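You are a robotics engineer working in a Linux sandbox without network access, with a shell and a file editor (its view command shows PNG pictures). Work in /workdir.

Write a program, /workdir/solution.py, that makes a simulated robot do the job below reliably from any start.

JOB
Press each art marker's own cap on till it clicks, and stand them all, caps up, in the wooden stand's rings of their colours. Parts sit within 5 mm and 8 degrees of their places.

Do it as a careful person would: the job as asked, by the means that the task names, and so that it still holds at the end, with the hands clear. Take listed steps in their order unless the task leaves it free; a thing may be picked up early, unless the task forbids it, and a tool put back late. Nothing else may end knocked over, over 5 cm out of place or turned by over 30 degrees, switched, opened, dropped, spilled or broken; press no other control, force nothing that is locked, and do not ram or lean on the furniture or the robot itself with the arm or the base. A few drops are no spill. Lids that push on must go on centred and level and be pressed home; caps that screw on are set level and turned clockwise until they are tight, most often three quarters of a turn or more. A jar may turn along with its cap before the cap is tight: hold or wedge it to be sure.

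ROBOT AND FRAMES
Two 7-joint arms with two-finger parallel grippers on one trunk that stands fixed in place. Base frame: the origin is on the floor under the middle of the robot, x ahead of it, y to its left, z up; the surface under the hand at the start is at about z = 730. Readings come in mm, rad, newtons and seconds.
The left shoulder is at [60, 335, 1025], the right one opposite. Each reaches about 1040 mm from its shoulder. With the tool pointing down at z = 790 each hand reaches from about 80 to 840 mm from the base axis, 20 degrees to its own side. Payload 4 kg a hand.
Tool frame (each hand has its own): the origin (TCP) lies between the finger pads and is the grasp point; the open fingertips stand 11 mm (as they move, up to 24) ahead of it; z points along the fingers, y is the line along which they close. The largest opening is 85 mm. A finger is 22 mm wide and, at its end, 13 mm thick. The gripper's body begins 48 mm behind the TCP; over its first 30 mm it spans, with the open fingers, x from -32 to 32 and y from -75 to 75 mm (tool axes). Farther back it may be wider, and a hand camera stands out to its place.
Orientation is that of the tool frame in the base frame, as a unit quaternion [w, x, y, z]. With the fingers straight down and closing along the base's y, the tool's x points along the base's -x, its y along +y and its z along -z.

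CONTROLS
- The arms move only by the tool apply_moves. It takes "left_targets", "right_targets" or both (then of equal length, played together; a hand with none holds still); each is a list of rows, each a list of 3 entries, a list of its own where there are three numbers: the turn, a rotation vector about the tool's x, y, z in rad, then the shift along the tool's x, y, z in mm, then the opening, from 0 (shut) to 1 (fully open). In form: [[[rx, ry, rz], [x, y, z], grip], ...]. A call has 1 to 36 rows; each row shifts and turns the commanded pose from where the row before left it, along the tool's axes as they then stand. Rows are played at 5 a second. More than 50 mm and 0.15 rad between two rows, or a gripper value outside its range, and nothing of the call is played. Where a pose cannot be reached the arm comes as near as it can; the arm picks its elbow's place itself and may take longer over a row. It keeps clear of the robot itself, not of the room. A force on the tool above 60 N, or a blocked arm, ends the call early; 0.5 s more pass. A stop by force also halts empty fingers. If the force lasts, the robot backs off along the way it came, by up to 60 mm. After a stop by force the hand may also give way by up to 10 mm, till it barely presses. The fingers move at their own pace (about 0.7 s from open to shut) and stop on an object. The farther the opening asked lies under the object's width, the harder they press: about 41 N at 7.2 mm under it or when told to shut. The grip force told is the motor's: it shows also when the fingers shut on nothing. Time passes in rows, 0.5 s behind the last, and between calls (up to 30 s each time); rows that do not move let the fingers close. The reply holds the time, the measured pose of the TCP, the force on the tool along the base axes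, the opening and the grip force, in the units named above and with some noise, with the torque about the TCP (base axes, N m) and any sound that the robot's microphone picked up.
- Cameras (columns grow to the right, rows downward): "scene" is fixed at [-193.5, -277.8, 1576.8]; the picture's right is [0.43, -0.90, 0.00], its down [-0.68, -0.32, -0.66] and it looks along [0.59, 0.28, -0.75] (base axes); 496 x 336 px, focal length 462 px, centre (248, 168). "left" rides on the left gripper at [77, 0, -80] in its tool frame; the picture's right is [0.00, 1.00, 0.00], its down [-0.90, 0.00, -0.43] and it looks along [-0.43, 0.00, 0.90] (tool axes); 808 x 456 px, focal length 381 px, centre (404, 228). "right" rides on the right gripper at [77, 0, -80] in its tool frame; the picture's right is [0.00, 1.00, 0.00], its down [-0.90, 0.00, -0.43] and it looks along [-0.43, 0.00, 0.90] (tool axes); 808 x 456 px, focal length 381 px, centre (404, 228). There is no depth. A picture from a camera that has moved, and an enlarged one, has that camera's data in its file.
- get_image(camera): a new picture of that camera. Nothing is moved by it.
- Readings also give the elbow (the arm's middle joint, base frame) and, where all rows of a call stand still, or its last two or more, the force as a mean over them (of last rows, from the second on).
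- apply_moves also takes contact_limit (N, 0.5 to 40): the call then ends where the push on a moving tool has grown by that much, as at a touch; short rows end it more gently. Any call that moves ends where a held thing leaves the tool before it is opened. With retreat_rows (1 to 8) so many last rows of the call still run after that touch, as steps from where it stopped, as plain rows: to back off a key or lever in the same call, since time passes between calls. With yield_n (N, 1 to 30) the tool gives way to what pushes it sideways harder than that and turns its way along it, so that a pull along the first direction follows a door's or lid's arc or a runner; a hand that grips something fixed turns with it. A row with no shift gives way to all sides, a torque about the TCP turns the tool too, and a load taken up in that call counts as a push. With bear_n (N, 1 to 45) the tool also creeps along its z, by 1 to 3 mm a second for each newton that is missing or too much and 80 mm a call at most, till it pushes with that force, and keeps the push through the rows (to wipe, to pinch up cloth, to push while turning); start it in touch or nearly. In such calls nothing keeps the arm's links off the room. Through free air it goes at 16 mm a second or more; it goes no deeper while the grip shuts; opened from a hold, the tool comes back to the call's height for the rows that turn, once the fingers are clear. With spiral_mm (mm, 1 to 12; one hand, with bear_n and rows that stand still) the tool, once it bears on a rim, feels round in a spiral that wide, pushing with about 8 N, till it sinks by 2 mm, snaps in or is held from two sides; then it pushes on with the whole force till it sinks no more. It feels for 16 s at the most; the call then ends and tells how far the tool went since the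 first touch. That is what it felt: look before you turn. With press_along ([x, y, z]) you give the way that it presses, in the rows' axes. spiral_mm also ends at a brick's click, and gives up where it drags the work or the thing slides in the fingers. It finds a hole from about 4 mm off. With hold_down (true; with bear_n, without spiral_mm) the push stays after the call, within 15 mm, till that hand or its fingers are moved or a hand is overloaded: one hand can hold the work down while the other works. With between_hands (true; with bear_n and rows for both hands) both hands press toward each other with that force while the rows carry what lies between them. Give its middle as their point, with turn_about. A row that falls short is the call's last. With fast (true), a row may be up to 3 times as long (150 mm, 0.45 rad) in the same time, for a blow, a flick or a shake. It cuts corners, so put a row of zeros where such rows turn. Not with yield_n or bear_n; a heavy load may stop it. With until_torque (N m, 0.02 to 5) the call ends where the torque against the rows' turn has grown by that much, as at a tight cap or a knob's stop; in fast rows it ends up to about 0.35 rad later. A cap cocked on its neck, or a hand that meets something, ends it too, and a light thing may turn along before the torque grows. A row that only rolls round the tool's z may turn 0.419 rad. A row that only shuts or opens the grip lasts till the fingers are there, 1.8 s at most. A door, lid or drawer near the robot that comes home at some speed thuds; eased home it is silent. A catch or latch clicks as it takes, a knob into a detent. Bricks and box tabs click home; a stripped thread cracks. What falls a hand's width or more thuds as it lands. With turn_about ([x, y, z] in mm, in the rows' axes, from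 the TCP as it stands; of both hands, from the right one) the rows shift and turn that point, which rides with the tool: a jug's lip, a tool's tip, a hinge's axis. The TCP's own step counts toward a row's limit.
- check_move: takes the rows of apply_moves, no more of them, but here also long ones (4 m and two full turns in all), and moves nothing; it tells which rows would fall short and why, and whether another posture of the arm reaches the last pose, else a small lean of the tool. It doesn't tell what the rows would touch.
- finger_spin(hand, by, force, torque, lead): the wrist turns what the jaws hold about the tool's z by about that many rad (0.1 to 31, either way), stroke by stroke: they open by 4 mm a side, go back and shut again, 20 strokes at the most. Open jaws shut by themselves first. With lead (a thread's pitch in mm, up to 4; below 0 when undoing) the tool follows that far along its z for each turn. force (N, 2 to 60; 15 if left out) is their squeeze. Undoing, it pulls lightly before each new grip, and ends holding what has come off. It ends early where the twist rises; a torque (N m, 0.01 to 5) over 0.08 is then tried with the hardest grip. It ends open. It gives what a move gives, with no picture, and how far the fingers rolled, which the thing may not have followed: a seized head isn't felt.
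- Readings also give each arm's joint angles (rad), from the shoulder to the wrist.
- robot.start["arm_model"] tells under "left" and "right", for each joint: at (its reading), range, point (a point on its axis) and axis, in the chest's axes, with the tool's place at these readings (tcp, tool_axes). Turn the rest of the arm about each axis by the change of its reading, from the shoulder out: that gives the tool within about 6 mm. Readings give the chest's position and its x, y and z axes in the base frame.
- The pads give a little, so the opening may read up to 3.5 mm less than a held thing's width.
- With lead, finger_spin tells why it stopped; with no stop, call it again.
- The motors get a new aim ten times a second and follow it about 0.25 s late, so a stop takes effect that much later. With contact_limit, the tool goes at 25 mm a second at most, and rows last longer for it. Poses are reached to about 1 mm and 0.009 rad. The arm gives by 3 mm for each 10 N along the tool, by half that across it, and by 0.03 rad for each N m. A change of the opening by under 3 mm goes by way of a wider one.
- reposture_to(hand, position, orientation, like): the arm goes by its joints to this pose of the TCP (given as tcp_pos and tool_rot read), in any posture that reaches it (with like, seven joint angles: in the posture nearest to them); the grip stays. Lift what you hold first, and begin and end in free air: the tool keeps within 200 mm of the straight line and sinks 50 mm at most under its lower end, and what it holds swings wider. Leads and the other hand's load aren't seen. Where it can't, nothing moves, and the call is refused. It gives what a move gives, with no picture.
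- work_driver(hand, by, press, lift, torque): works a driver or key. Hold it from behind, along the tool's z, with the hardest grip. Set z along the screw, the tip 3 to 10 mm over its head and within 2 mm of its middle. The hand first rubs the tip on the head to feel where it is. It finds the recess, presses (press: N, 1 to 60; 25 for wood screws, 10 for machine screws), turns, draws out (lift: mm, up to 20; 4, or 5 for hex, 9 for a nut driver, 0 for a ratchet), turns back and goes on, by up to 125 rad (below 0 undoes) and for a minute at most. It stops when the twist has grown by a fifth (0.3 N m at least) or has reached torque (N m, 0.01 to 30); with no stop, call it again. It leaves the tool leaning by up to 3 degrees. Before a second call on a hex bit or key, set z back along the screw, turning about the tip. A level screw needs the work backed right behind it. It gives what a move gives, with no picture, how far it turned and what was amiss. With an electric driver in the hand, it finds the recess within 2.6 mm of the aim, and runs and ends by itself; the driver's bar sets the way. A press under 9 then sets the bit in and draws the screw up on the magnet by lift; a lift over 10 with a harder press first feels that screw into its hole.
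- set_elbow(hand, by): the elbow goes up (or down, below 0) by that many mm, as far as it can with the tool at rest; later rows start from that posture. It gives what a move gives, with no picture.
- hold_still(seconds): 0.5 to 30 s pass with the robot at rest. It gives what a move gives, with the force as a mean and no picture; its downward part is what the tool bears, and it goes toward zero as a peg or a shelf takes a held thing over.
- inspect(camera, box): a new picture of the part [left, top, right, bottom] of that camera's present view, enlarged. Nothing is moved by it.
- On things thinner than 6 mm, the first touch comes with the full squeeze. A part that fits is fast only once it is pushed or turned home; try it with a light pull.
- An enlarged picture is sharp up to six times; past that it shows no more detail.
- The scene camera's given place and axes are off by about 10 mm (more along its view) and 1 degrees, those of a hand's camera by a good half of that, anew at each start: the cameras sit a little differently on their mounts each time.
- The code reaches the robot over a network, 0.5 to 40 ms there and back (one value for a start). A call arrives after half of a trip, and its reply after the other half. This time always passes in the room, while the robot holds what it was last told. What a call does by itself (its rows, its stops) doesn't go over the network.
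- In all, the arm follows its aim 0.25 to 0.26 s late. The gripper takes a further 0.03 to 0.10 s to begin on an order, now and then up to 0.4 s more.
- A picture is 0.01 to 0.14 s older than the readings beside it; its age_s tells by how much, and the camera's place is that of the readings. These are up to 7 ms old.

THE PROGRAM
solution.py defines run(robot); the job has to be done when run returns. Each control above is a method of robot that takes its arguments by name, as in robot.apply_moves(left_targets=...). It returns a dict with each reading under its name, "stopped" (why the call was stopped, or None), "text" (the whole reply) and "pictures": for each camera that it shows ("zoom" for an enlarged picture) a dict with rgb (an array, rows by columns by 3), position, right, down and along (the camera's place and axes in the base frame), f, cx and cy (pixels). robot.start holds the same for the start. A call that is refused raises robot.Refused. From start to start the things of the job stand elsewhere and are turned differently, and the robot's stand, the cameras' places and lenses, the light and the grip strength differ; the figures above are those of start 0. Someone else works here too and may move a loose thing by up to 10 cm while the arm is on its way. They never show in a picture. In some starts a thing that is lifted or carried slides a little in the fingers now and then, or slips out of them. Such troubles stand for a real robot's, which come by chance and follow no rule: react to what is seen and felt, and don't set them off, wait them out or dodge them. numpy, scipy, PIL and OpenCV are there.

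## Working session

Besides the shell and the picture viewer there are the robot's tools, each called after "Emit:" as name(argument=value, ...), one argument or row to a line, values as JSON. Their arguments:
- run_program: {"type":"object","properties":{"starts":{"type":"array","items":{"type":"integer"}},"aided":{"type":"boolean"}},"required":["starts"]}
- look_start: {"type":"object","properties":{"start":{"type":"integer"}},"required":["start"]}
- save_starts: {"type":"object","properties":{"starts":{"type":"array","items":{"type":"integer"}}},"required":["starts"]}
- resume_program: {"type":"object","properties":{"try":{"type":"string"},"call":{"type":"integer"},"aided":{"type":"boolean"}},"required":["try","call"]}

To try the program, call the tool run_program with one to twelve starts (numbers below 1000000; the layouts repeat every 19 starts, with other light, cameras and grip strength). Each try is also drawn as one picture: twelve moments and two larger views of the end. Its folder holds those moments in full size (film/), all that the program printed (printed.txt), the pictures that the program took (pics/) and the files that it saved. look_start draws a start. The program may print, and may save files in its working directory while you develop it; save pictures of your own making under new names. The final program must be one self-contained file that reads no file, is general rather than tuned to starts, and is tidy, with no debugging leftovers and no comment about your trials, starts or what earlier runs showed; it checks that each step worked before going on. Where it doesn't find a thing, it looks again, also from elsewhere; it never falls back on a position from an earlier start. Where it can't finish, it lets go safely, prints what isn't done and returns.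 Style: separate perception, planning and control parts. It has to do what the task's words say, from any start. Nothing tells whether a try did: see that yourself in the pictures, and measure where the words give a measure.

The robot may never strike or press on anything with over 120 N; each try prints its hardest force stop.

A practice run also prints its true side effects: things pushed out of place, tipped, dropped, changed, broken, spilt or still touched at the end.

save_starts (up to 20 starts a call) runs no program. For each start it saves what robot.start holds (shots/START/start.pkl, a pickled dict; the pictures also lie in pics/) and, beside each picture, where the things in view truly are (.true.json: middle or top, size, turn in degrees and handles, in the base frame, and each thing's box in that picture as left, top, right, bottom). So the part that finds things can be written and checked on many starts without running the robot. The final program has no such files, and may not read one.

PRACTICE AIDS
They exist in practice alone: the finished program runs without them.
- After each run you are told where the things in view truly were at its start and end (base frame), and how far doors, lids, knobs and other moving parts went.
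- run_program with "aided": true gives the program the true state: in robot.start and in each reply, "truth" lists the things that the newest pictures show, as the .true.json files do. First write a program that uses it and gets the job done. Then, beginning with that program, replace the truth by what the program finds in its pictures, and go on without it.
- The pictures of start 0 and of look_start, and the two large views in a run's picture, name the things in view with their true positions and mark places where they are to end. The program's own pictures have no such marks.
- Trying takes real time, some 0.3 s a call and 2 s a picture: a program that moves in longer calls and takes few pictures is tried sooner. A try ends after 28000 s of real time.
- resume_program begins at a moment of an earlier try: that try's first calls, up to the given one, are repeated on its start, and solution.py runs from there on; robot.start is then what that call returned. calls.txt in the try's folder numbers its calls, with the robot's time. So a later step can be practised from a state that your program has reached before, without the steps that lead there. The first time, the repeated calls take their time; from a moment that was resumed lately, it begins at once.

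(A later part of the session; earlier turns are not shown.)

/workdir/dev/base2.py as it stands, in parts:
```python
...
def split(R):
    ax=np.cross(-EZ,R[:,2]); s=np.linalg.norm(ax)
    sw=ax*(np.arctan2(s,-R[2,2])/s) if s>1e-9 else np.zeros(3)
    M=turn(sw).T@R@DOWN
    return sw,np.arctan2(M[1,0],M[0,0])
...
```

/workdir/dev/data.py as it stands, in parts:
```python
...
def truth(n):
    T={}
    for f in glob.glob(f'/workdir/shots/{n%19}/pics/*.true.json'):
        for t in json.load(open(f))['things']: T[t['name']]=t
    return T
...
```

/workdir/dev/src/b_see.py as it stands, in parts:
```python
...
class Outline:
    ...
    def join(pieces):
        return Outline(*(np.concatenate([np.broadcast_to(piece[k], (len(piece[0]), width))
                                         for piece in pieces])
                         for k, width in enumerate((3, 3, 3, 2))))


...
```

```bash
cd /workdir; ls; ls dev dev/src runs; cat dev/src/a_head.py
```

```text
__pycache__
dev
pics
runs
shots
solution.py
start0
dev:
ba.pkl
ba.py
ba2.py
ba3.py
ba4.pkl
ba4.py
base.py
base2.py
collect.py
colstat.py
data.py
hands0.png
hands1.png
kin.py
m.png
mont.py
scenes0.png
scenes1.png
src
t1.py

dev/src:
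a_head.py
b_see.py

runs:
002_start7
003_start0
004_start0
005_start0
005_start6
006_start10
006_start13
006_start17
006_start3
006_start4
"""Cap eight art markers and stand them in the rings of their colours.

For each colour the left hand takes the marker and the right hand its cap. The cap is pressed on
in the air till it clicks, the right hand takes the marker over by the end of its cap, and lowers
it into its ring. Lengths are in mm and angles in rad, in the base frame unless said otherwise.
"""
import itertools
from dataclasses import dataclass

import cv2
import numpy as np
from scipy.optimize import least_squares
from scipy.spatial.transform import Rotation

# ======================================================================================
# The things and the robot
# ======================================================================================

COLOURS = ("red", "orange", "yellow", "green", "teal", "blue", "purple", "pink")
MARKER, CAP, CAPPED = "marker", "cap", "capped marker"
LENGTH = {MARKER: 134.0, CAP: 42.0, CAPPED: 142.0}
BARREL_LENGTH, BARREL_RADIUS, CAP_RADIUS = 100.0, 7.6, 9.1
RADIUS = {MARKER: BARREL_RADIUS, CAP: CAP_RADIUS, CAPPED: CAP_RADIUS}

TABLE = 730.0
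STAND_HALF = (92.0, 48.0)
TIER_HEIGHTS = (44.0, 62.0)
RING_PITCH, RING_RADIUS, RING_INNER = 44.0, 15.9, 10.3
HOLE_DEPTH = 34.0

HANDS = ("left", "right")
SIDE = {"left": 1.0, "right": -1.0}
OTHER = {"left": "right", "right": "left"}
FULL_OPENING = 85.0
CAMERA_PLACE = np.array([77.0, 0.0, -80.0])
CAMERA_AXES = np.array([[0.0, -0.9026, -0.4305], [1.0, 0.0, 0.0], [0.0, -0.4305, 0.9026]])

# ======================================================================================
# Geometry
# ======================================================================================

EX, EY, EZ = np.eye(3)
DOWN = np.diag([-1.0, 1.0, -1.0])
rad = np.radians


def turn(vector):
    return Rotation.from_rotvec(vector).as_matrix()


def turn_vector(matrix):
    return Rotation.from_matrix(matrix).as_rotvec()


def unit(vector):
    vector = np.asarray(vector, float)
    return vector / np.maximum(np.linalg.norm(vector, axis=-1, keepdims=True), 1e-12)


def level(heading):
    """The horizontal unit vector, or vectors, of a heading."""
    return np.stack([np.cos(heading), np.sin(heading), np.zeros_like(heading)], axis=-1)


def heading_of(vector):
    return float(np.arctan2(vector[1], vector[0]))


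def wrap(angle):
    return (angle + np.pi) % (2 * np.pi) - np.pi


def axes_from(x, z):
    """The axes whose x is given and whose z lies nearest to the given one."""
    x = unit(x)
    y = unit(np.cross(z, x))
    return np.column_stack([x, y, np.cross(x, y)])


@dataclass
class Pose:
    p: np.ndarray
    R: np.ndarray

    def apply(self, points):
        return points @ self.R.T + self.p

    def inverse(self):
        return Pose(-self.R.T @ self.p, self.R.T)

    def shifted(self, shift):
        return Pose(self.p + shift, self.R)

    def backed(self, distance):
        return self.shifted(-distance * self.R[:, 2])


@dataclass
class Rod:
    """A marker from its tail toward its nib, or a cap from its closed end toward its mouth."""
    colour: str
    kind: str
    origin: np.ndarray
    axis: np.ndarray

    def at(self, distance):
        return self.origin + np.multiply.outer(distance, self.axis)

    @property
    def end(self):
        return self.at(LENGTH[self.kind])

    @property
    def middle(self):
        return self.at(LENGTH[self.kind] / 2)

    def placed(self, origin, axis):
        return Rod(self.colour, self.kind, origin, unit(axis))

    def carried(self, pose):
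        return self.placed(pose.apply(self.origin), pose.R @ self.axis)

    def reversed(self):
        return self.placed(self.end, -self.axis)


@dataclass
class Stand:
    """The stand's middle on the table and its heading. The first four colours are the low tier."""
    x: float
    y: float
    heading: float

    @property
    def pose(self):
        return Pose(np.array([self.x, self.y, TABLE]), turn(self.heading * EZ))

    def ring(self, colour):
        return self.pose.apply(RING_PLACES[COLOURS.index(colour)])

    def seat(self, colour):
        """The capped marker as it is to stand in the end."""
        return Rod(colour, CAPPED, self.ring(colour) - HOLE_DEPTH * EZ, EZ)


RING_PLACES = np.array([[(k - 1.5) * RING_PITCH, (tier - 0.5) * STAND_HALF[1], TIER_HEIGHTS[tier]]
                        for tier in (0, 1) for k in range(4)])
```

```bash
cd /workdir; cat dev/src/b_see.py
```

```text
# ======================================================================================
# Perception
# ======================================================================================

WOOD, GREY, DARK, UNSEEN = range(len(COLOURS), len(COLOURS) + 4)
# Log ratios of red and blue to green, less those of the table: the colours, then wood and grey.
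CHROMAS = np.array([[0.88, 0.18], [0.40, -0.66], [-0.12, -0.95], [-0.80, -0.40], [-1.10, 0.28],
                    [-0.48, 0.98], [0.15, 0.98], [0.22, 0.45], [0.02, -0.02], [-0.25, 0.28]],
                   np.float32)


def chroma(rgb):
    logs = np.log(rgb + 8.0)
    return logs[..., [0, 2]] - logs[..., [1]]


def table_chroma(rgb):
    """The table's colour in this camera, which tells the camera's colour cast."""
    samples = chroma(cv2.blur(rgb, (5, 5))[::3, ::3].astype(np.float32)).reshape(-1, 2)
    centre = np.array([0.28, -0.30])
    for radius in (0.3, 0.2, 0.12, 0.08):
        near = samples[np.linalg.norm(samples - centre, axis=1) < radius]
        centre = np.median(near, axis=0) if len(near) else centre
    return centre.astype(np.float32)


def sample(image, pixels):
    pixels = pixels.astype(np.float32)
    return cv2.remap(image, pixels[..., 0], pixels[..., 1], cv2.INTER_LINEAR,
                     borderMode=cv2.BORDER_REPLICATE)


class Camera:
    """What has been learnt of a hand's camera: its colour cast and how it is off on its mount."""

    def __init__(self, picture):
        self.cast = table_chroma(picture["rgb"])
        self.turn, self.shift = np.eye(3), np.zeros(3)

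    def set_mount(self, errors):
        self.turn, self.shift = turn(errors[:3]), errors[3:]


class Shot:
    """A picture of a hand's camera, with each pixel sorted into a colour class."""

    def __init__(self, picture, camera, tcp):
        self.camera = camera
        self.focal = picture["f"]
        self.centre = np.array([picture["cx"], picture["cy"]]) - 0.5
        self.axes = axes_from(picture["right"], picture["along"])
        tool_axes = axes_from(self.axes @ CAMERA_AXES[0], self.axes @ CAMERA_AXES[2])
        self.tool = Pose(np.asarray(tcp, float), tool_axes)
        self.rgb = picture["rgb"].astype(np.float32)
        self.size = np.array(self.rgb.shape[1::-1])
        smooth = cv2.GaussianBlur(self.rgb, (0, 0), 0.8)
        self.value = smooth.max(axis=2)
        tint = chroma(smooth) - camera.cast
        self.classes = (tint @ CHROMAS.T - (CHROMAS ** 2).sum(axis=1) / 2).argmax(axis=2)
        wood = self.value[self.classes == WOOD]
        daylight = np.median(wood) if wood.size > 5000 else np.median(self.value)
        self.classes[(self.classes >= WOOD) & (self.value < 0.35 * daylight)] = DARK
        self.classes[(self.classes == GREY) & (self.value < 0.62 * daylight)] = DARK

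    @property
    def eye(self):
        return self.tool.apply(CAMERA_PLACE) + self.axes @ self.camera.shift

    def project(self, points):
        seen = (points - self.eye) @ (self.axes @ self.camera.turn)
        return self.centre + self.focal * seen[..., :2] / np.maximum(seen[..., 2:], 1.0)

    def on_plane(self, pixel, height):
        ray = self.axes @ self.camera.turn @ np.append((pixel - self.centre) / self.focal, 1.0)
        return self.eye + ray * (height - self.eye[2]) / min(ray[2], -0.1)

    def classes_at(self, points):
        pixels = np.rint(self.project(points)).astype(int)
        inside = ((pixels >= 0) & (pixels < self.size)).all(axis=-1)
        pixels = np.clip(pixels, 0, self.size - 1)
        return np.where(inside, self.classes[pixels[..., 1], pixels[..., 0]], UNSEEN)

    def patches(self, colour, height, least_area, most_area):
        """The middles of the patches of a colour, on the plane of the given height."""
        mask = (self.classes == COLOURS.index(colour)).astype(np.uint8)
        mask = cv2.morphologyEx(mask, cv2.MORPH_OPEN, np.ones((2, 2), np.uint8))
        _, _, stats, middles = cv2.connectedComponentsWithStats(mask)
        found = []
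        for pixels, middle in zip(stats[1:, cv2.CC_STAT_AREA], middles[1:]):
            point = self.on_plane(middle, height)
            area = pixels * (np.linalg.norm(point - self.eye) / self.focal) ** 2
            if pixels >= 12 and least_area < area < most_area:
                found.append((area, point))
        return [point for _, point in sorted(found, key=lambda entry: -entry[0])]

    def edges(self, outline, reach):
        """Where the picture shows an outline: edge pixels, their normals, and which are valid."""
        pixels = self.project(outline.points)
        along = self.project(outline.points + 0.1 * outline.tangents) - pixels
        normals = unit(along[:, ::-1] * [1, -1])
        outward = self.project(outline.points + 0.1 * outline.outwards) - pixels
        normals *= np.where((normals * outward).sum(axis=1) < 0, -1, 1)[:, None]
        steps = np.arange(-np.ceil(reach) - 3, np.ceil(reach) + 3.1, 0.5)
        lines = pixels[:, None] + steps[None, :, None] * normals[:, None]
        spots = np.clip(np.rint(lines).astype(int), 0, self.size - 1)
        classes = self.classes[spots[..., 1], spots[..., 0]]
        inside = ((classes == outline.fills[:, :1]) | (classes == outline.fills[:, 1:])) * 1.0
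        count = len(steps)
        contrast = np.mean([inside[:, 6 - k:count - 6 - k] - inside[:, 6 + k:count - 6 + k]
                            for k in (2, 3, 4, 5)], axis=0)
        colours = sample(self.rgb, lines)
        slope = np.linalg.norm(colours[:, 2:] - colours[:, :-2], axis=2)
        nearness = 1 - 0.3 * np.abs(steps[6:-6]) / reach
        best = (contrast.clip(0) ** 2 * np.sqrt(slope[:, 5:-5]) * nearness).argmax(axis=1)
        rows, window = np.arange(len(pixels)), np.arange(-3, 4)
        peak = slope[rows[:, None], best[:, None] + 5 + window]
        peak = (peak - 0.5 * peak.max(axis=1, keepdims=True)).clip(0)
        offsets = steps[best + 6] + 0.5 * (peak @ window) / (peak.sum(axis=1) + 1e-6)
        found = pixels + offsets[:, None] * normals
        valid = (contrast[rows, best] > 0.6) & ((found > 4) & (found < self.size - 5)).all(axis=1)
        return found, normals, valid


@dataclass
class Outline:
    """Points on a thing's rim as a camera sees it, each with the two classes that may fill it."""
    points: np.ndarray
    tangents: np.ndarray
    outwards: np.ndarray
    fills: np.ndarray

    @staticmethod
    def join(pieces):
        return Outline(*(np.concatenate([np.broadcast_to(piece[k], (len(piece[0]), width))
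                                         for piece in pieces])
                         for k, width in enumerate((3, 3, 3, 2))))


def fit_outlines(model, spreads, reaches):
    """Finds the deviations, of the given spreads, that lay model(deviations) onto the edges seen.

    The model gives pairs of a shot and an outline. Returns the deviations and the share of the
    outline that the pictures confirm.
    """
    spreads = np.asarray(spreads, float)
    scaled = np.zeros(len(spreads))
    for reach in reaches:
        seen = [shot.edges(outline, reach) for shot, outline in model(scaled * spreads)]

        def misses(values):
            return np.concatenate([((shot.project(outline.points) - found) * normals).sum(1)[valid]
                                   for (shot, outline), (found, normals, valid)
                                   in zip(model(values * spreads), seen)])

        def residuals(values):
            miss, tolerance = misses(values), reach / 4
            return np.append(np.sign(miss) * np.sqrt(np.log1p((miss / tolerance) ** 2)), values)

        scaled = least_squares(residuals, scaled, max_nfev=12, ftol=1e-3).x
    confirmed = np.sum(np.abs(misses(scaled)) < 1.5)
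    return scaled * spreads, confirmed / sum(len(valid) for _, _, valid in seen)


# ---- The stand ----

CIRCLE = level(np.arange(20) * np.pi / 10)


def stand_outline(stand):
    return Outline.join([(ring + RING_RADIUS * CIRCLE, np.cross(EZ, CIRCLE), CIRCLE, (k, k))
                         for k, ring in enumerate(stand.pose.apply(RING_PLACES))])


def ring_shares(shot, rings):
    """For sets of eight ring centres: how much of each ring shows its colour, and only there."""
    own = np.arange(len(COLOURS))[:, None]
    on_ring = shot.classes_at(rings[..., None, :] + (RING_RADIUS + RING_INNER) / 2 * CIRCLE[::2])
    around = shot.classes_at(rings[..., None, :] + (RING_RADIUS + 5) * CIRCLE[::2])
    return (on_ring == own).mean(axis=-1) - (around == own).mean(axis=-1)


def refine_stand(shot, stand):
    def moved(change):
        return Stand(stand.x + change[0], stand.y + change[1], stand.heading + change[2])

    change, _ = fit_outlines(lambda change: [(shot, stand_outline(moved(change)))],
                             (5, 5, 0.1), (7, 3))
    return moved(change)


def find_stand(shot):
    """The stand, by laying the pattern of its rings over patches of their colours, or None."""
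    headings = rad(np.arange(0, 360, 2.0))
    patterns = np.einsum("hij,kj->hki", turn(np.outer(headings, EZ)), RING_PLACES)
    best_score, best = 0.0, None
    for k, colour in enumerate(COLOURS):
        for point in shot.patches(colour, TABLE + RING_PLACES[k, 2], 150, 1200)[:6]:
            middles = point - patterns[:, k]
            scores = ring_shares(shot, middles[:, None] + patterns).sum(axis=1)
            h = scores.argmax()
            if scores[h] > best_score:
                best_score, best = scores[h], Stand(*middles[h, :2], headings[h])
    if best is None:
        return None
    stand = refine_stand(shot, best)
    shares = ring_shares(shot, stand.pose.apply(RING_PLACES))
    return stand if shares.sum() > 3.0 and np.sum(shares > 0.35) >= 4 else None


# ---- The cameras' mounts ----

def pad_outline(tool):
    """The rims of the two pads of the fully open fingers."""
    tip, inner, outer, half = 10.8, 42.4, 50.7, 9.7
    rims = (([half, inner + 1.5, tip], [half, outer - 1.5, tip], EZ),
            ([half - 2, inner, tip], [2 - half, inner, tip], EZ - EY),
            ([-half, inner, tip - 3], [-half, inner, tip - 25], -EX - EY),
            ([half, outer, tip - 1.5], [half, outer, tip - 7], EY))
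    pieces = []
    for mirror in ([1, 1, 1], [1, -1, 1]):
        for first, last, outward in rims:
            points = tool.apply(np.linspace(first, last, 6) * mirror)
            pieces.append((points, unit(points[-1] - points[0]), tool.R @ (outward * mirror),
                           (DARK, DARK)))
    return Outline.join(pieces)


def rough_mount(shots):
    """The shift of a camera that best lays the pads' rims onto the fingers in its pictures."""
    steps = np.arange(-21.0, 21.1, 1.5)
    shifts = np.array(list(itertools.product(steps, steps, steps)))
    scores = np.zeros(len(shifts))
    for shot in shots:
        rims = pad_outline(shot.tool)
        points = rims.points[::2] - (shifts @ shot.axes.T)[:, None]
        margin = 1.3 * unit(rims.outwards[::2])
        scores += ((shot.classes_at(points - margin) == DARK)
                   & (shot.classes_at(points + margin) < DARK)).sum(axis=1)
    return shifts[scores.argmax()]


def calibrate(camera, shots):
    """Sets a camera's mount from its view of its own fingers and of the stand's rings.

    Returns whether the pictures confirm the result.
    """
    camera.set_mount(np.zeros(6))
    start = np.append(np.zeros(3), rough_mount(shots))
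    camera.set_mount(start)
    sights = [(shot, find_stand(shot)) for shot in shots]
    sights = [(shot, stand) for shot, stand in sights if stand]
    first = sights[0][1] if sights else None
    sights = [shot for shot, stand in sights
              if np.hypot(stand.x - first.x, stand.y - first.y) < 14
              and abs(wrap(stand.heading - first.heading)) < rad(4)]

    def model(change):
        camera.set_mount(start + change[:6])
        pairs = [(shot, pad_outline(shot.tool)) for shot in shots]
        if sights:
            rings = stand_outline(Stand(first.x + change[6], first.y + change[7],
                                        first.heading + change[8]))
            rings.points = rings.points + change[9] * EZ
            pairs += [(shot, rings) for shot in sights]
        return pairs

    change, _ = fit_outlines(model, [0.007] * 3 + [3] * 3 + [10, 10, 0.1, 3], (10, 6, 3, 3))
    camera.set_mount(start + change[:6])
    agreements = []
    for shot in shots:
        rims = pad_outline(shot.tool)
        found, _, valid = shot.edges(rims, 3)
        near = np.linalg.norm(found - shot.project(rims.points), axis=1) < 1.2
        agreements.append(np.mean(valid & near))
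    return max(agreements) > 0.65


# ---- Markers and caps ----

def tube_outline(rod, eye, first, last, radius, fills, ends):
    """The pieces of outline of a stretch of a rod: both sides, and the ends (-1, 1) asked for."""
    toward = eye - rod.origin
    toward = toward - (toward @ rod.axis) * rod.axis
    u = unit(toward)
    v = np.cross(rod.axis, u)
    limb = np.arccos(min(radius / np.linalg.norm(toward), 1.0))
    stations = np.linspace(first + 2, last - 2, max(6, int(last - first) // 5))
    pieces = []
    for sign in (-1, 1):
        outward = np.cos(limb) * u + sign * np.sin(limb) * v
        pieces.append((rod.at(stations) + radius * outward, rod.axis, outward, fills))
    for sign in ends:
        centre = rod.at(last if sign > 0 else first)
        facing = sign * (eye - centre) @ rod.axis > 0
        angles = np.linspace(-0.9, 0.9, 7)[:, None] + (np.pi if facing else 0.0)
        spokes = np.cos(angles) * u + np.sin(angles) * v
        pieces.append((centre + (radius - 0.5) * spokes, np.cross(rod.axis, spokes),
                       spokes + sign * rod.axis, (fills[0], fills[0])))
    return pieces


def rod_outline(rod, eye):
    own = COLOURS.index(rod.colour)
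    tubes = {MARKER: [(0, BARREL_LENGTH, BARREL_RADIUS, (own, GREY), (-1, 1)),
                      (BARREL_LENGTH, BARREL_LENGTH + 16, 5.8, (GREY, GREY), ())],
             CAP: [(0, LENGTH[CAP], CAP_RADIUS, (own, own), (-1, 1))],
             CAPPED: [(0, BARREL_LENGTH, BARREL_RADIUS, (own, GREY), (-1,)),
                      (BARREL_LENGTH, LENGTH[CAPPED], CAP_RADIUS, (own, own), (1,))]}[rod.kind]
    return Outline.join([piece for tube in tubes for piece in tube_outline(rod, eye, *tube)])


def lying_height(kind):
    return TABLE + (BARREL_RADIUS if kind == MARKER else CAP_RADIUS if kind == CAP else 8.3)


def lying_scores(shot, colour, kind, middles, axes):
    """How well rods that lie with these middles and axes match the picture; 1 is a full match."""
    own, length, radius = COLOURS.index(colour), LENGTH[kind], RADIUS[kind]
    across = np.cross(EZ, axes)
    sight = unit(middles - shot.eye)
    stretch = np.abs((sight * axes).sum(axis=1) / sight[:, 2])[:, None, None]
    widen = np.hypot(1, (sight * across).sum(axis=1) / sight[:, 2])[:, None, None]

    def classes(stations, offsets, beyond=0.0):
        along, aside = np.array(list(itertools.product(stations, offsets))).T[:, :, None]
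        along = along - length / 2
        along = along + beyond * np.sign(along) * (radius * stretch + 3)
        return shot.classes_at(middles[:, None] + along * axes[:, None]
                               + aside * widen * across[:, None])

    def share(found, *wanted):
        return np.isin(found, wanted).mean(axis=1)

    core = (-0.6 * radius, 0, 0.6 * radius)
    beside = classes(np.linspace(4, length - 4, 8), (-radius - 3.5, radius + 3.5))
    behind = classes((0, length), core, beyond=1.0)
    parts = [share(beside, WOOD, DARK) * 0.5 + 0.5 - share(beside, own, GREY) * 0.5,
             1 - share(behind, own)]
    if kind == CAP:
        parts += [share(classes(stations, core), own) for stations in ((3, 10, 17), (25, 32, 39))]
    else:
        parts += [share(classes((3, 11, 19), core), own),
                  share(classes((32, 46, 60, 74, 88), core), own, GREY),
                  share(classes((107, 113, 119), (-2, 0, 2)), GREY) if kind == MARKER
                  else share(classes((106, 116, 127, 138), core), own)]
    return np.prod(parts, axis=0)


def refine_lying(shot, rod):
    def moved(change):
        axis = level(heading_of(rod.axis) + change[2])
        middle = rod.middle + np.append(change[:2], 0.0)
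        return rod.placed(middle - LENGTH[rod.kind] / 2 * axis, axis)

    scale = shot.focal / np.linalg.norm(rod.middle - shot.eye)
    change, _ = fit_outlines(lambda change: [(shot, rod_outline(moved(change), shot.eye))],
                             (4, 4, 0.15), (max(3, 4 * scale), 3))
    return moved(change)


def find_lying(shot, colour, kind):
    """The marker, cap or capped marker of a colour that lies on the table, or None."""
    length = LENGTH[kind]
    slides = (-4, 0, 4) if kind == CAP else np.arange(-62, 63, 4)
    grid = np.array(list(itertools.product(rad(np.arange(0, 360, 5)), slides, (-3, 0, 3))))
    nudges = np.array(list(itertools.product(rad(np.arange(-4, 5)), (-3, 0, 3), (-2, -1, 0, 1, 2))))

    def best_of(middle, heading, changes):
        axes = level(heading + changes[:, 0])
        middles = middle + changes[:, 1:2] * axes + changes[:, 2:] * np.cross(EZ, axes)
        scores = lying_scores(shot, colour, kind, middles, axes)
        k = scores.argmax()
        return scores[k], middles[k], heading + changes[k, 0]

    matches = [best_of(*best_of(point, 0.0, grid)[1:], nudges)
               for point in shot.patches(colour, lying_height(kind), 150, 3500)[:6]]
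    score, middle, heading = max(matches, key=lambda match: match[0], default=(0, None, None))
    if score < 0.5:
        return None
    axis = level(heading)
    return refine_lying(shot, Rod(colour, kind, middle - length / 2 * axis, axis))
```

```bash
cd /workdir; cat dev/base2.py dev/collect.py dev/kin.py dev/data.py dev/t1.py dev/mont.py
```

```text
import pickle, time
import numpy as np
from scipy.spatial.transform import Rotation
np.set_printoptions(precision=2, suppress=True, linewidth=200)
DOWN = np.diag([-1., 1., -1.])
EX,EY,EZ=np.eye(3); LOG=open('trace.txt','w')
SIDE={'left':1,'right':-1}
def turn(v): return Rotation.from_rotvec(v).as_matrix()
def rotvec(R): return Rotation.from_matrix(R).as_rotvec()
def unit(v): return np.asarray(v,float)/np.linalg.norm(v)
def Rz(d): return turn([0,0,np.radians(d)])
def Ry(d): return turn([0,np.radians(d),0])
def Rx(d): return turn([np.radians(d),0,0])
def split(R):
    ax=np.cross(-EZ,R[:,2]); s=np.linalg.norm(ax)
    sw=ax*(np.arctan2(s,-R[2,2])/s) if s>1e-9 else np.zeros(3)
    M=turn(sw).T@R@DOWN
    return sw,np.arctan2(M[1,0],M[0,0])
def posture(h,p,R,swivel=30):
    S=np.array([60,335*SIDE[h],1025.]); W=p-309.5*R[:,2]; d=np.linalg.norm(W-S); u=(W-S)/d
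    dd=np.clip(d,244,734); a=(420.8**2-314.4**2+dd*dd)/(2*dd); r=np.sqrt(420.8**2-a*a)
    out=unit(np.cross(EZ,u))*SIDE[h]; up=unit(EZ-u*u[2])
    E=S+a*u+r*(np.cos(np.radians(swivel))*up+np.sin(np.radians(swivel))*out)
    f=R.T@unit(E-W)
    q6=np.arccos(-f[2]); q7=np.arctan2(-SIDE[h]*f[1]*-1,-f[0])
    return d,q6,q7
def wound(h,p,R):
    sw,psi=split(R)
    az=np.arctan2(p[1]-335*SIDE[h],p[0]-60)-SIDE[h]*np.radians(30)
    mid=az+SIDE[h]*np.pi
    return sw,mid+(psi-mid+np.pi)%(2*np.pi)-np.pi
class Bot:
    def __init__(s, robot):
        s.r = robot; s.last = robot.start; s.log=[]
        s.grip = {h: min(1.,robot.start[h+'_width']/85) for h in SIDE}
        s.cmd={h:s.pose(h) for h in SIDE}
    def pose(s, h, rep=None):
        rep = rep or s.last
        q = rep[h+'_tool_rot']
        return np.array(rep[h+'_tcp_pos'],float), Rotation.from_quat([q[1],q[2],q[3],q[0]]).as_matrix()
    def call(s, name, **kw):
        rep = getattr(s.r, name)(**kw)
        if 'left_tcp_pos' in rep: s.last = rep
        s.log.append((name, kw, rep))
        return rep
    def rows(s,h,a,b,step):
        (s0,y0),(s1,y1)=wound(h,*a),wound(h,*b)
        n=max(1,int(np.ceil(max(np.linalg.norm(b[0]-a[0])/step,np.hypot(np.linalg.norm(s1-s0),y1-y0)/0.125))))
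        out=[];p,R=a
        for t in np.arange(1,n+1)/n:
            p2=a[0]+t*(b[0]-a[0]); R2=turn(s0+t*(s1-s0))@turn(EZ*(y0+t*(y1-y0)))@DOWN
            out.append([rotvec(R.T@R2).tolist(),(R.T@(p2-p)).tolist(),float(s.grip[h])]); p,R=p2,R2
        return out
    def go(s, tag='', step=45., extra=0, grips=None, **kw):
        paths={h:kw.pop(h) for h in SIDE if h in kw}
        if grips: s.grip.update(grips)
        rows={}
        for h,path in paths.items():
            rows[h]=[]; cur=s.cmd[h]
            for p,R in path:
                p=cur[0] if p is None else np.array(p,float); R=cur[1] if R is None else R
                rows[h]+=s.rows(h,cur,(p,R),step); cur=(p,R)
            s.cmd[h]=cur
        n=max(len(r) for r in rows.values())+extra
        for h in rows: rows[h]+=[[[0,0,0],[0,0,0],float(s.grip[h])]]*(n-len(rows[h]))
        bad=False
        for i in range(0,n,36):
            rep=s.call('apply_moves',**{h+'_targets':r[i:i+36] for h,r in rows.items()},**kw)
            bad=bool(rep['stopped']) or 'out of reach' in rep['text']
            if bad: break
        s.show(tag,paths)
        if bad:
            for h in paths: s.rebase(h)
        return rep
    def show(s,tag,hands=('left','right')):
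        rep=s.last
        for h in hands:
            p,R=s.pose(h)
            print(file=LOG,*(f"[{len(s.log)}]",tag,h,p,'err',p-s.cmd[h][0],'%.1f'%np.degrees(np.linalg.norm(rotvec(R@s.cmd[h][1].T))),'F',rep[h+'_force'],'w',rep[h+'_width'],'q',np.array(rep[h+'_joint angles']),'pred',np.array(posture(h,p,R)),"t",rep["t"]),flush=True)
        odd=[l for l in rep['text'].split('\n') if not l.startswith(('t:','left_','right_','chest','left joints','right joints'))]
        if odd: print('     !!',odd)
    def rebase(s,h): s.cmd[h]=s.pose(h)
    def pic(s,c,tag=''):
        rep=s.call('get_image',camera=c); rep['tag']=tag; rep['state']={k:v for k,v in s.last.items() if k not in('pictures','truth','text','arm_model')}; return rep
    def save(s, name='log.pkl'):
        pickle.dump((s.r.start,s.log), open(name,'wb'))
def view(h,target,psi,lean,z):
    R=turn(lean)@Rz(psi)@DOWN
    along=R@unit([-0.3,0,0.95]); cam0=R@[77,0,-80]
    t=(z+cam0[2]-target[2])/-along[2]
    p=target-along*t-cam0
    S=np.array([60,335*SIDE[h],1025.])
    for _ in range(60):
        W=p-309.5*R[:,2]; d=np.linalg.norm(W-S); u=unit((W-S)*[1,1,0])
        if d>705: p=p-5*u
        elif d<275: p=p+5*u
    return p,R
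def run(robot):
    b=Bot(robot)
    T={t['name']:t for t in robot.start['truth']}
    st=np.array(T['marker stand']['centre'])+[0,0,20]
    b.go('survey',left=[([330,170,1080],DOWN)],right=[([330,-170,1080],DOWN)],extra=2)
    b.pic('left','survey'); b.pic('right','survey')
    park={h:([330,380*SIDE[h],1080],Rz(90*SIDE[h])@DOWN) for h in SIDE}
    for h,o in (('left','right'),('right','left')):
        s=SIDE[h]
        b.go('park',**{o:[park[o]]})
        far=np.clip((st[0]-400)/280,0,1)
        rad=unit(np.array([st[0]-60,st[1]-335*s,0])); base=np.cross(rad,EZ)*np.radians(22*far)
        for psi,lean,z in ((0,[0,0,0],1000),(0,[0,0,0],900),(90*s,[0,-.3,0],960),(90*s,[-.3*s,0,0],980),(180*s,[0,-.35,0],980),(250*s,[0,0,0],1000)):
            b.go('cal',extra=3,**{h:[view(h,st,psi,base+lean,z)]})
            b.pic(h,'cal')
        b.go('mid',extra=3,**{h:[([max(st[0]-20,380),st[1]+220*s,1000],Rz(180*s)@DOWN),view(h,st*[1,1,0]+[0,220*s,738],180*s,np.array([0,-.3*far,0]),950)]})
        b.pic(h,'mid')
        b.go('narrow',extra=2,grips={h:0.3},**{h:[(None,None)]})
        b.pic(h,'narrow')
    b.save()
import numpy as np
from scipy.spatial.transform import Rotation as Rot
def axrot(a,t):
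    K=np.array([[0,-a[2],a[1]],[a[2],0,-a[0]],[-a[1],a[0],0]])
    return np.eye(3)+np.sin(t)*K+(1-np.cos(t))*K@K
class Arm:
    def __init__(s,start,h):
        m=start['arm_model'][h]
        s.at=np.array(m['at']); s.rng=np.array(m['range']); s.pt=np.array(m['point'])+np.array(start['chest position'])
        s.ax=np.array(m['axis']); s.ax/=np.linalg.norm(s.ax,axis=1)[:,None]
        s.tcp=np.array(m['tcp'])+np.array(start['chest position']); s.R=np.array(m['tool_axes']).T
    def fk(s,q):
        R=np.eye(3); t=np.zeros(3); P=[];A=[]
        for i in range(7):
            P.append(R@s.pt[i]+t); A.append(R@s.ax[i])
            Ri=axrot(s.ax[i],q[i]-s.at[i])
            t=t+R@(s.pt[i]-Ri@s.pt[i]); R=R@Ri
        return R@s.tcp+t,R@s.R,np.array(P),np.array(A)
import pickle,glob,json,numpy as np,re
from PIL import Image
def truth(n):
    T={}
    for f in glob.glob(f'/workdir/shots/{n%19}/pics/*.true.json'):
        for t in json.load(open(f))['things']: T[t['name']]=t
    return T
def views(run):
    st,log=pickle.load(open(run+'/log.pkl','rb'))
    out=[]
    for n,kw,rep in log:
        if n=='get_image' and kw['camera']!='scene':
            h=kw['camera']; out.append(dict(hand=h,tag=rep.get('tag'),pic=rep['pictures'][h],state=rep.get('state'),truth={t['name']:t for t in rep.get('truth',[])}))
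    return out
RUNS=sorted(glob.glob('/workdir/runs/00[56]_start*'))
def mont(ims,out,cols,scale=1.):
    h,w=ims[0].shape[:2]; w,h=int(w*scale),int(h*scale)
    W=Image.new('RGB',(w*cols,h*((len(ims)+cols-1)//cols)))
    for k,im in enumerate(ims): W.paste(Image.fromarray(im).resize((w,h),Image.LANCZOS),(w*(k%cols),h*(k//cols)))
    W.save(out)
import time,sys
from data import *
src=open('src/a_head.py').read()+open('src/b_see.py').read(); exec(src)
np.set_printoptions(precision=1,suppress=True,linewidth=200)
ba=pickle.load(open('ba4.pkl','rb'))
for run in RUNS:
    n=int(run.split('start')[1]); T=truth(n); V=views(run)
    for h in HANDS:
        vs=[v for v in V if v['hand']==h and v['tag']!='narrow']
        cam=Camera(vs[0]['pic']); S=[Shot(v['pic'],cam,v['state'][h+'_tcp_pos']) for v in vs]
        t=time.time(); ok=calibrate(cam,[S[0],S[1],S[-1]]); t=time.time()-t
        m=ba[run,1][3:11] if h=='left' else ba[run,1][11:19]
        print(n,h,ok,'%.1fs'%t,np.degrees(turn_vector(cam.turn)-m[:3]),cam.shift-m[3:6],end=' stand:')
        for s in S:
            st=find_stand(s); t=T['marker stand']
            print(None if st is None else np.array([st.x-t['centre'][0],st.y-t['centre'][1],np.degrees(wrap(st.heading-rad(t['yaw'])))]),end='')
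        print()
        for s in (S[0],S[-1]):
            t0=time.time(); o=''
            for c in COLOURS:
                kind=MARKER if h=='left' else CAP
                r=find_lying(s,c,kind); t=T.get(c+' art marker'+(' cap' if kind==CAP else ''))
                if r is None: o+=' --'
                elif t is None: o+=' ?'
                else:
                    da=np.degrees(wrap(heading_of(r.axis)-rad(t['yaw']+90)))
                    if kind==CAP: da=(da+90)%180-90
                    o+=' %.0f,%.0f,%.0f'%(*(r.middle[:2]-t['centre'][:2]),da)
                if find_lying(s,c,CAPPED): o+='!CAPPED'
            print('     ',o,'%.1fs'%(time.time()-t0))
import sys
from PIL import Image, ImageDraw
def mont(files,out,cols=2,scale=1.0):
    ims=[Image.open(f).convert('RGB') for f in files]
    w,h=int(808*scale),int(456*scale)
    W=Image.new('RGB',(w*cols,h*((len(ims)+cols-1)//cols)))
    for k,(im,f) in enumerate(zip(ims,files)):
        s=min(w/im.width,h/im.height); im=im.resize((int(im.width*s),int(im.height*s)),Image.LANCZOS)
        ImageDraw.Draw(im).text((3,3),f.split('/')[-1],fill=(255,255,0))
        W.paste(im,(w*(k%cols),h*(k//cols)))
    W.save(out)
if __name__=='__main__':
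    mont(sys.argv[4:],sys.argv[1],int(sys.argv[2]),float(sys.argv[3]))
```

```bash
cd /workdir/dev; python3 - <<'E'
from data import *
for n in range(19):
    T=truth(n)
    s=T['marker stand']
    print(n,'stand',s['centre'][:2],s['yaw'])
    print('   M',' '.join('%s(%.0f,%.0f,%.0f)'%(c[:2],*T[c+' art marker']['centre'][:2],T[c+' art marker']['yaw']+90) for c in "red orange yellow green teal blue purple pink".split() if c+' art marker' in T))
    print('   C',' '.join('%s(%.0f,%.0f,%.0f)'%(c[:2],*T[c+' art marker cap']['centre'][:2],T[c+' art marker cap']['yaw']-90) for c in "red orange yellow green teal blue purple pink".split() if c+' art marker cap' in T))
print(json.dumps(truth(0)['marker stand']), [k for k in truth(0)])
E
```

```text
0 stand [388.0, -24.0] 88.0
   M re(485,242,3) or(307,181,8) ye(485,134,2) gr(281,278,6) te(334,125,-5) bl(486,169,1) pu(277,226,0) pi(526,306,-3)
   C re(291,-197,-2) or(445,-246,6) ye(291,-315,12) gr(395,-150,-5) te(360,-321,-13) bl(264,-273,11) pu(351,-212,7)
1 stand [633.0, -52.0] 179.0
   M re(695,216,-1) or(511,171,3) ye(653,129,7) gr(493,273,7) te(502,69,10) bl(674,175,1) pu(479,231,-2) pi(719,302,3)
   C re(468,-206,-6) or(610,-266,1) ye(498,-334,17) gr(616,-153,-4) te(643,-354,2) bl(456,-269,12) pu(539,-209,6)
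2 stand [376.0, -1.0] -37.0
   M re(499,240,4) or(314,176,9) ye(479,141,5) gr(299,288,0) te(327,132,-1) bl(464,180,2) pu(309,242,-2) pi(465,301,4)
   C re(308,-200,-2) or(460,-247,7) ye(304,-315,15) gr(372,-149,-11) te(385,-310,-9) bl(252,-268,13) pu(372,-198,6)
3 stand [353.0, 8.0] 32.0
   M re(473,223,0) or(314,183,-6) ye(453,131,6) gr(272,292,-2) te(295,134,0) bl(501,169,2) pu(293,232,-2) pi(460,289,-2)
   C re(252,-203,-6) or(345,-264,-8) ye(285,-328,16) gr(324,-147,-13) te(360,-307,-8) bl(283,-276,12) pu(353,-208,6)
4 stand [401.0, 14.0] 170.0
   M re(511,275,7) or(358,228,4) ye(535,173,3) gr(348,334,-2) te(367,169,16) bl(544,215,3) pu(330,269,0) pi(506,324,5)
   C re(344,-174,1) or(464,-208,2) ye(347,-277,13) gr(403,-106,-13) te(553,-237,8) bl(336,-234,13) pu(408,-169,8)
5 stand [482.0, -27.0] -164.0
   M re(561,220,2) or(404,177,5) ye(572,136,5) gr(401,285,0) te(419,131,1) bl(554,171,0) pu(389,225,-2) pi(601,294,-1)
   C re(360,-215,-3) or(515,-257,2) ye(396,-320,15) gr(468,-152,-11) te(497,-308,-6) bl(326,-268,10) pu(449,-216,6)
6 stand [680.0, -34.0] 5.0
   M re(757,236,8) or(598,172,-2) ye(735,94,0) gr(569,301,7) te(665,131,-2) bl(767,172,-2) pu(590,243,4) pi(754,277,-1)
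   C re(596,-216,2) or(658,-272,-4) ye(525,-346,10) gr(689,-125,-4) te(718,-312,-10) bl(520,-258,8) pu(699,-188,12)
7 stand [456.0, 6.0] -28.0
   M re(473,227,0) or(313,180,-4) ye(491,119,-2) gr(283,294,7) te(322,127,4) bl(490,176,-5) pu(292,221,1) pi(509,290,3)
   C re(255,-201,-5) or(356,-267,-6) ye(263,-313,8) gr(405,-132,-4) te(418,-308,-4) bl(225,-242,6) pu(379,-215,9)
8 stand [405.0, -16.0] 166.0
   M re(494,173,-1) or(289,140,-2) ye(466,84,3) gr(277,238,8) te(308,95,-2) bl(500,133,-3) pu(337,177,2) pi(504,248,2)
   C re(265,-248,-7) or(351,-304,-4) ye(275,-365,13) gr(406,-186,-3) te(360,-348,-10) bl(250,-294,8) pu(433,-257,10)
9 stand [461.0, -36.0] -20.0
   M re(559,218,0) or(399,176,3) ye(600,135,2) gr(421,276,-2) te(396,93,7) bl(625,171,1) pu(396,217,5) pi(572,270,-4)
   C re(340,-209,-5) or(497,-261,1) ye(405,-313,12) gr(477,-163,-13) te(516,-336,-1) bl(402,-271,11) pu(513,-212,13)
10 stand [485.0, -61.0] 88.0
   M re(468,230,9) or(307,182,3) ye(468,139,3) gr(314,289,-8) te(306,145,0) bl(471,185,0) pu(299,232,4) pi(478,278,-2)
   C re(316,-225,3) or(409,-254,1) ye(277,-311,13) gr(324,-153,-19) te(371,-296,-8) bl(240,-253,10) pu(408,-199,12)
11 stand [395.0, 34.0] 79.0
   M re(533,281,3) or(357,229,-5) ye(502,176,2) gr(334,336,-2) te(346,181,4) bl(548,227,2) pu(343,283,0) pi(544,352,-7)
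   C re(336,-156,-2) or(396,-217,-7) ye(309,-272,12) gr(389,-103,-13) te(443,-254,-4) bl(330,-218,12) pu(420,-155,8)
12 stand [455.0, 38.0] 92.0
   M re(504,276,1) or(367,232,1) ye(532,158,1) gr(363,318,3) te(355,167,3) bl(534,209,0) pu(339,275,3) pi(523,351,3)
   C re(292,-154,-5) or(452,-208,-1) gr(453,-115,-8) te(444,-270,-5) bl(301,-228,10) pu(437,-159,10) pi(336,-100,17)
13 stand [468.0, 54.0] -173.0
   M re(520,330,2) or(370,282,-1) ye(528,198,-4) gr(338,382,5) te(328,179,11) bl(534,251,-2) pu(360,332,-8) pi(548,376,-2)
   C re(313,-103,-4) or(440,-161,-3) ye(283,-225,6) gr(447,-47,-6) te(480,-240,4) bl(292,-181,9) pu(379,-112,0)
14 stand [503.0, -8.0] -139.0
   M re(575,220,-2) or(375,186,0) ye(565,124,5) gr(398,297,-1) te(400,137,8) bl(567,171,5) pu(418,258,3) pi(569,309,0)
   C re(341,-198,-7) or(454,-255,-2) ye(390,-332,15) gr(460,-141,-12) te(524,-291,0) bl(374,-285,15) pu(521,-175,11)
15 stand [499.0, -22.0] 119.0
   M re(579,238,2) or(420,189,-5) ye(596,144,3) gr(418,275,6) te(385,118,2) bl(578,195,6) pu(414,233,1) pi(629,277,-2)
   C re(378,-198,-3) or(461,-258,-7) ye(407,-307,13) gr(534,-152,-5) te(469,-320,-6) bl(392,-264,16) pu(501,-203,9)
16 stand [396.0, -19.0] 126.0
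   M re(487,223,1) or(298,192,-5) ye(475,111,-3) gr(319,274,-2) te(305,143,-4) bl(472,182,3) pu(313,236,-3) pi(473,288,-2)
   C re(274,-206,-5) or(333,-255,-7) ye(242,-318,7) gr(372,-166,-13) te(343,-301,-12) bl(268,-269,14) pu(371,-205,5)
17 stand [352.0, -17.0] 45.0
   M re(496,217,-1) or(271,180,7) ye(456,112,4) gr(286,278,6) te(275,116,2) bl(535,175,-3) pu(285,224,4) pi(464,280,-4)
   C re(267,-205,-7) or(400,-249,5) ye(274,-341,14) gr(403,-149,-5) te(357,-323,-6) bl(281,-251,7) pu(394,-207,12)
18 stand [458.0, 109.0] 146.0
   M re(554,329,3) or(336,279,-1) ye(507,235,6) gr(370,395,5) te(325,235,4) bl(542,285,-3) pu(387,325,-6) pi(555,396,-6)
   C re(359,-110,-2) or(407,-163,-3) ye(346,-226,17) gr(475,-35,-6) te(421,-201,-4) bl(289,-141,7) pu(419,-118,2)
{"name": "marker stand", "centre": [388.0, -24.0, 761.0], "size": [184.0, 96.0, 62.0], "yaw": 88.0, "tilt": 0, "foot_top_z": [730.0, 792.0], "box": [65, 0, 325, 37]} ['marker stand', 'red art marker', 'orange art marker', 'yellow art marker', 'green art marker', 'teal art marker', 'blue art marker', 'purple art marker', 'pink art marker', 'red art marker cap', 'orange art marker cap', 'yellow art marker cap', 'green art marker cap', 'teal art marker cap', 'blue art marker cap', 'purple art marker cap']
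```

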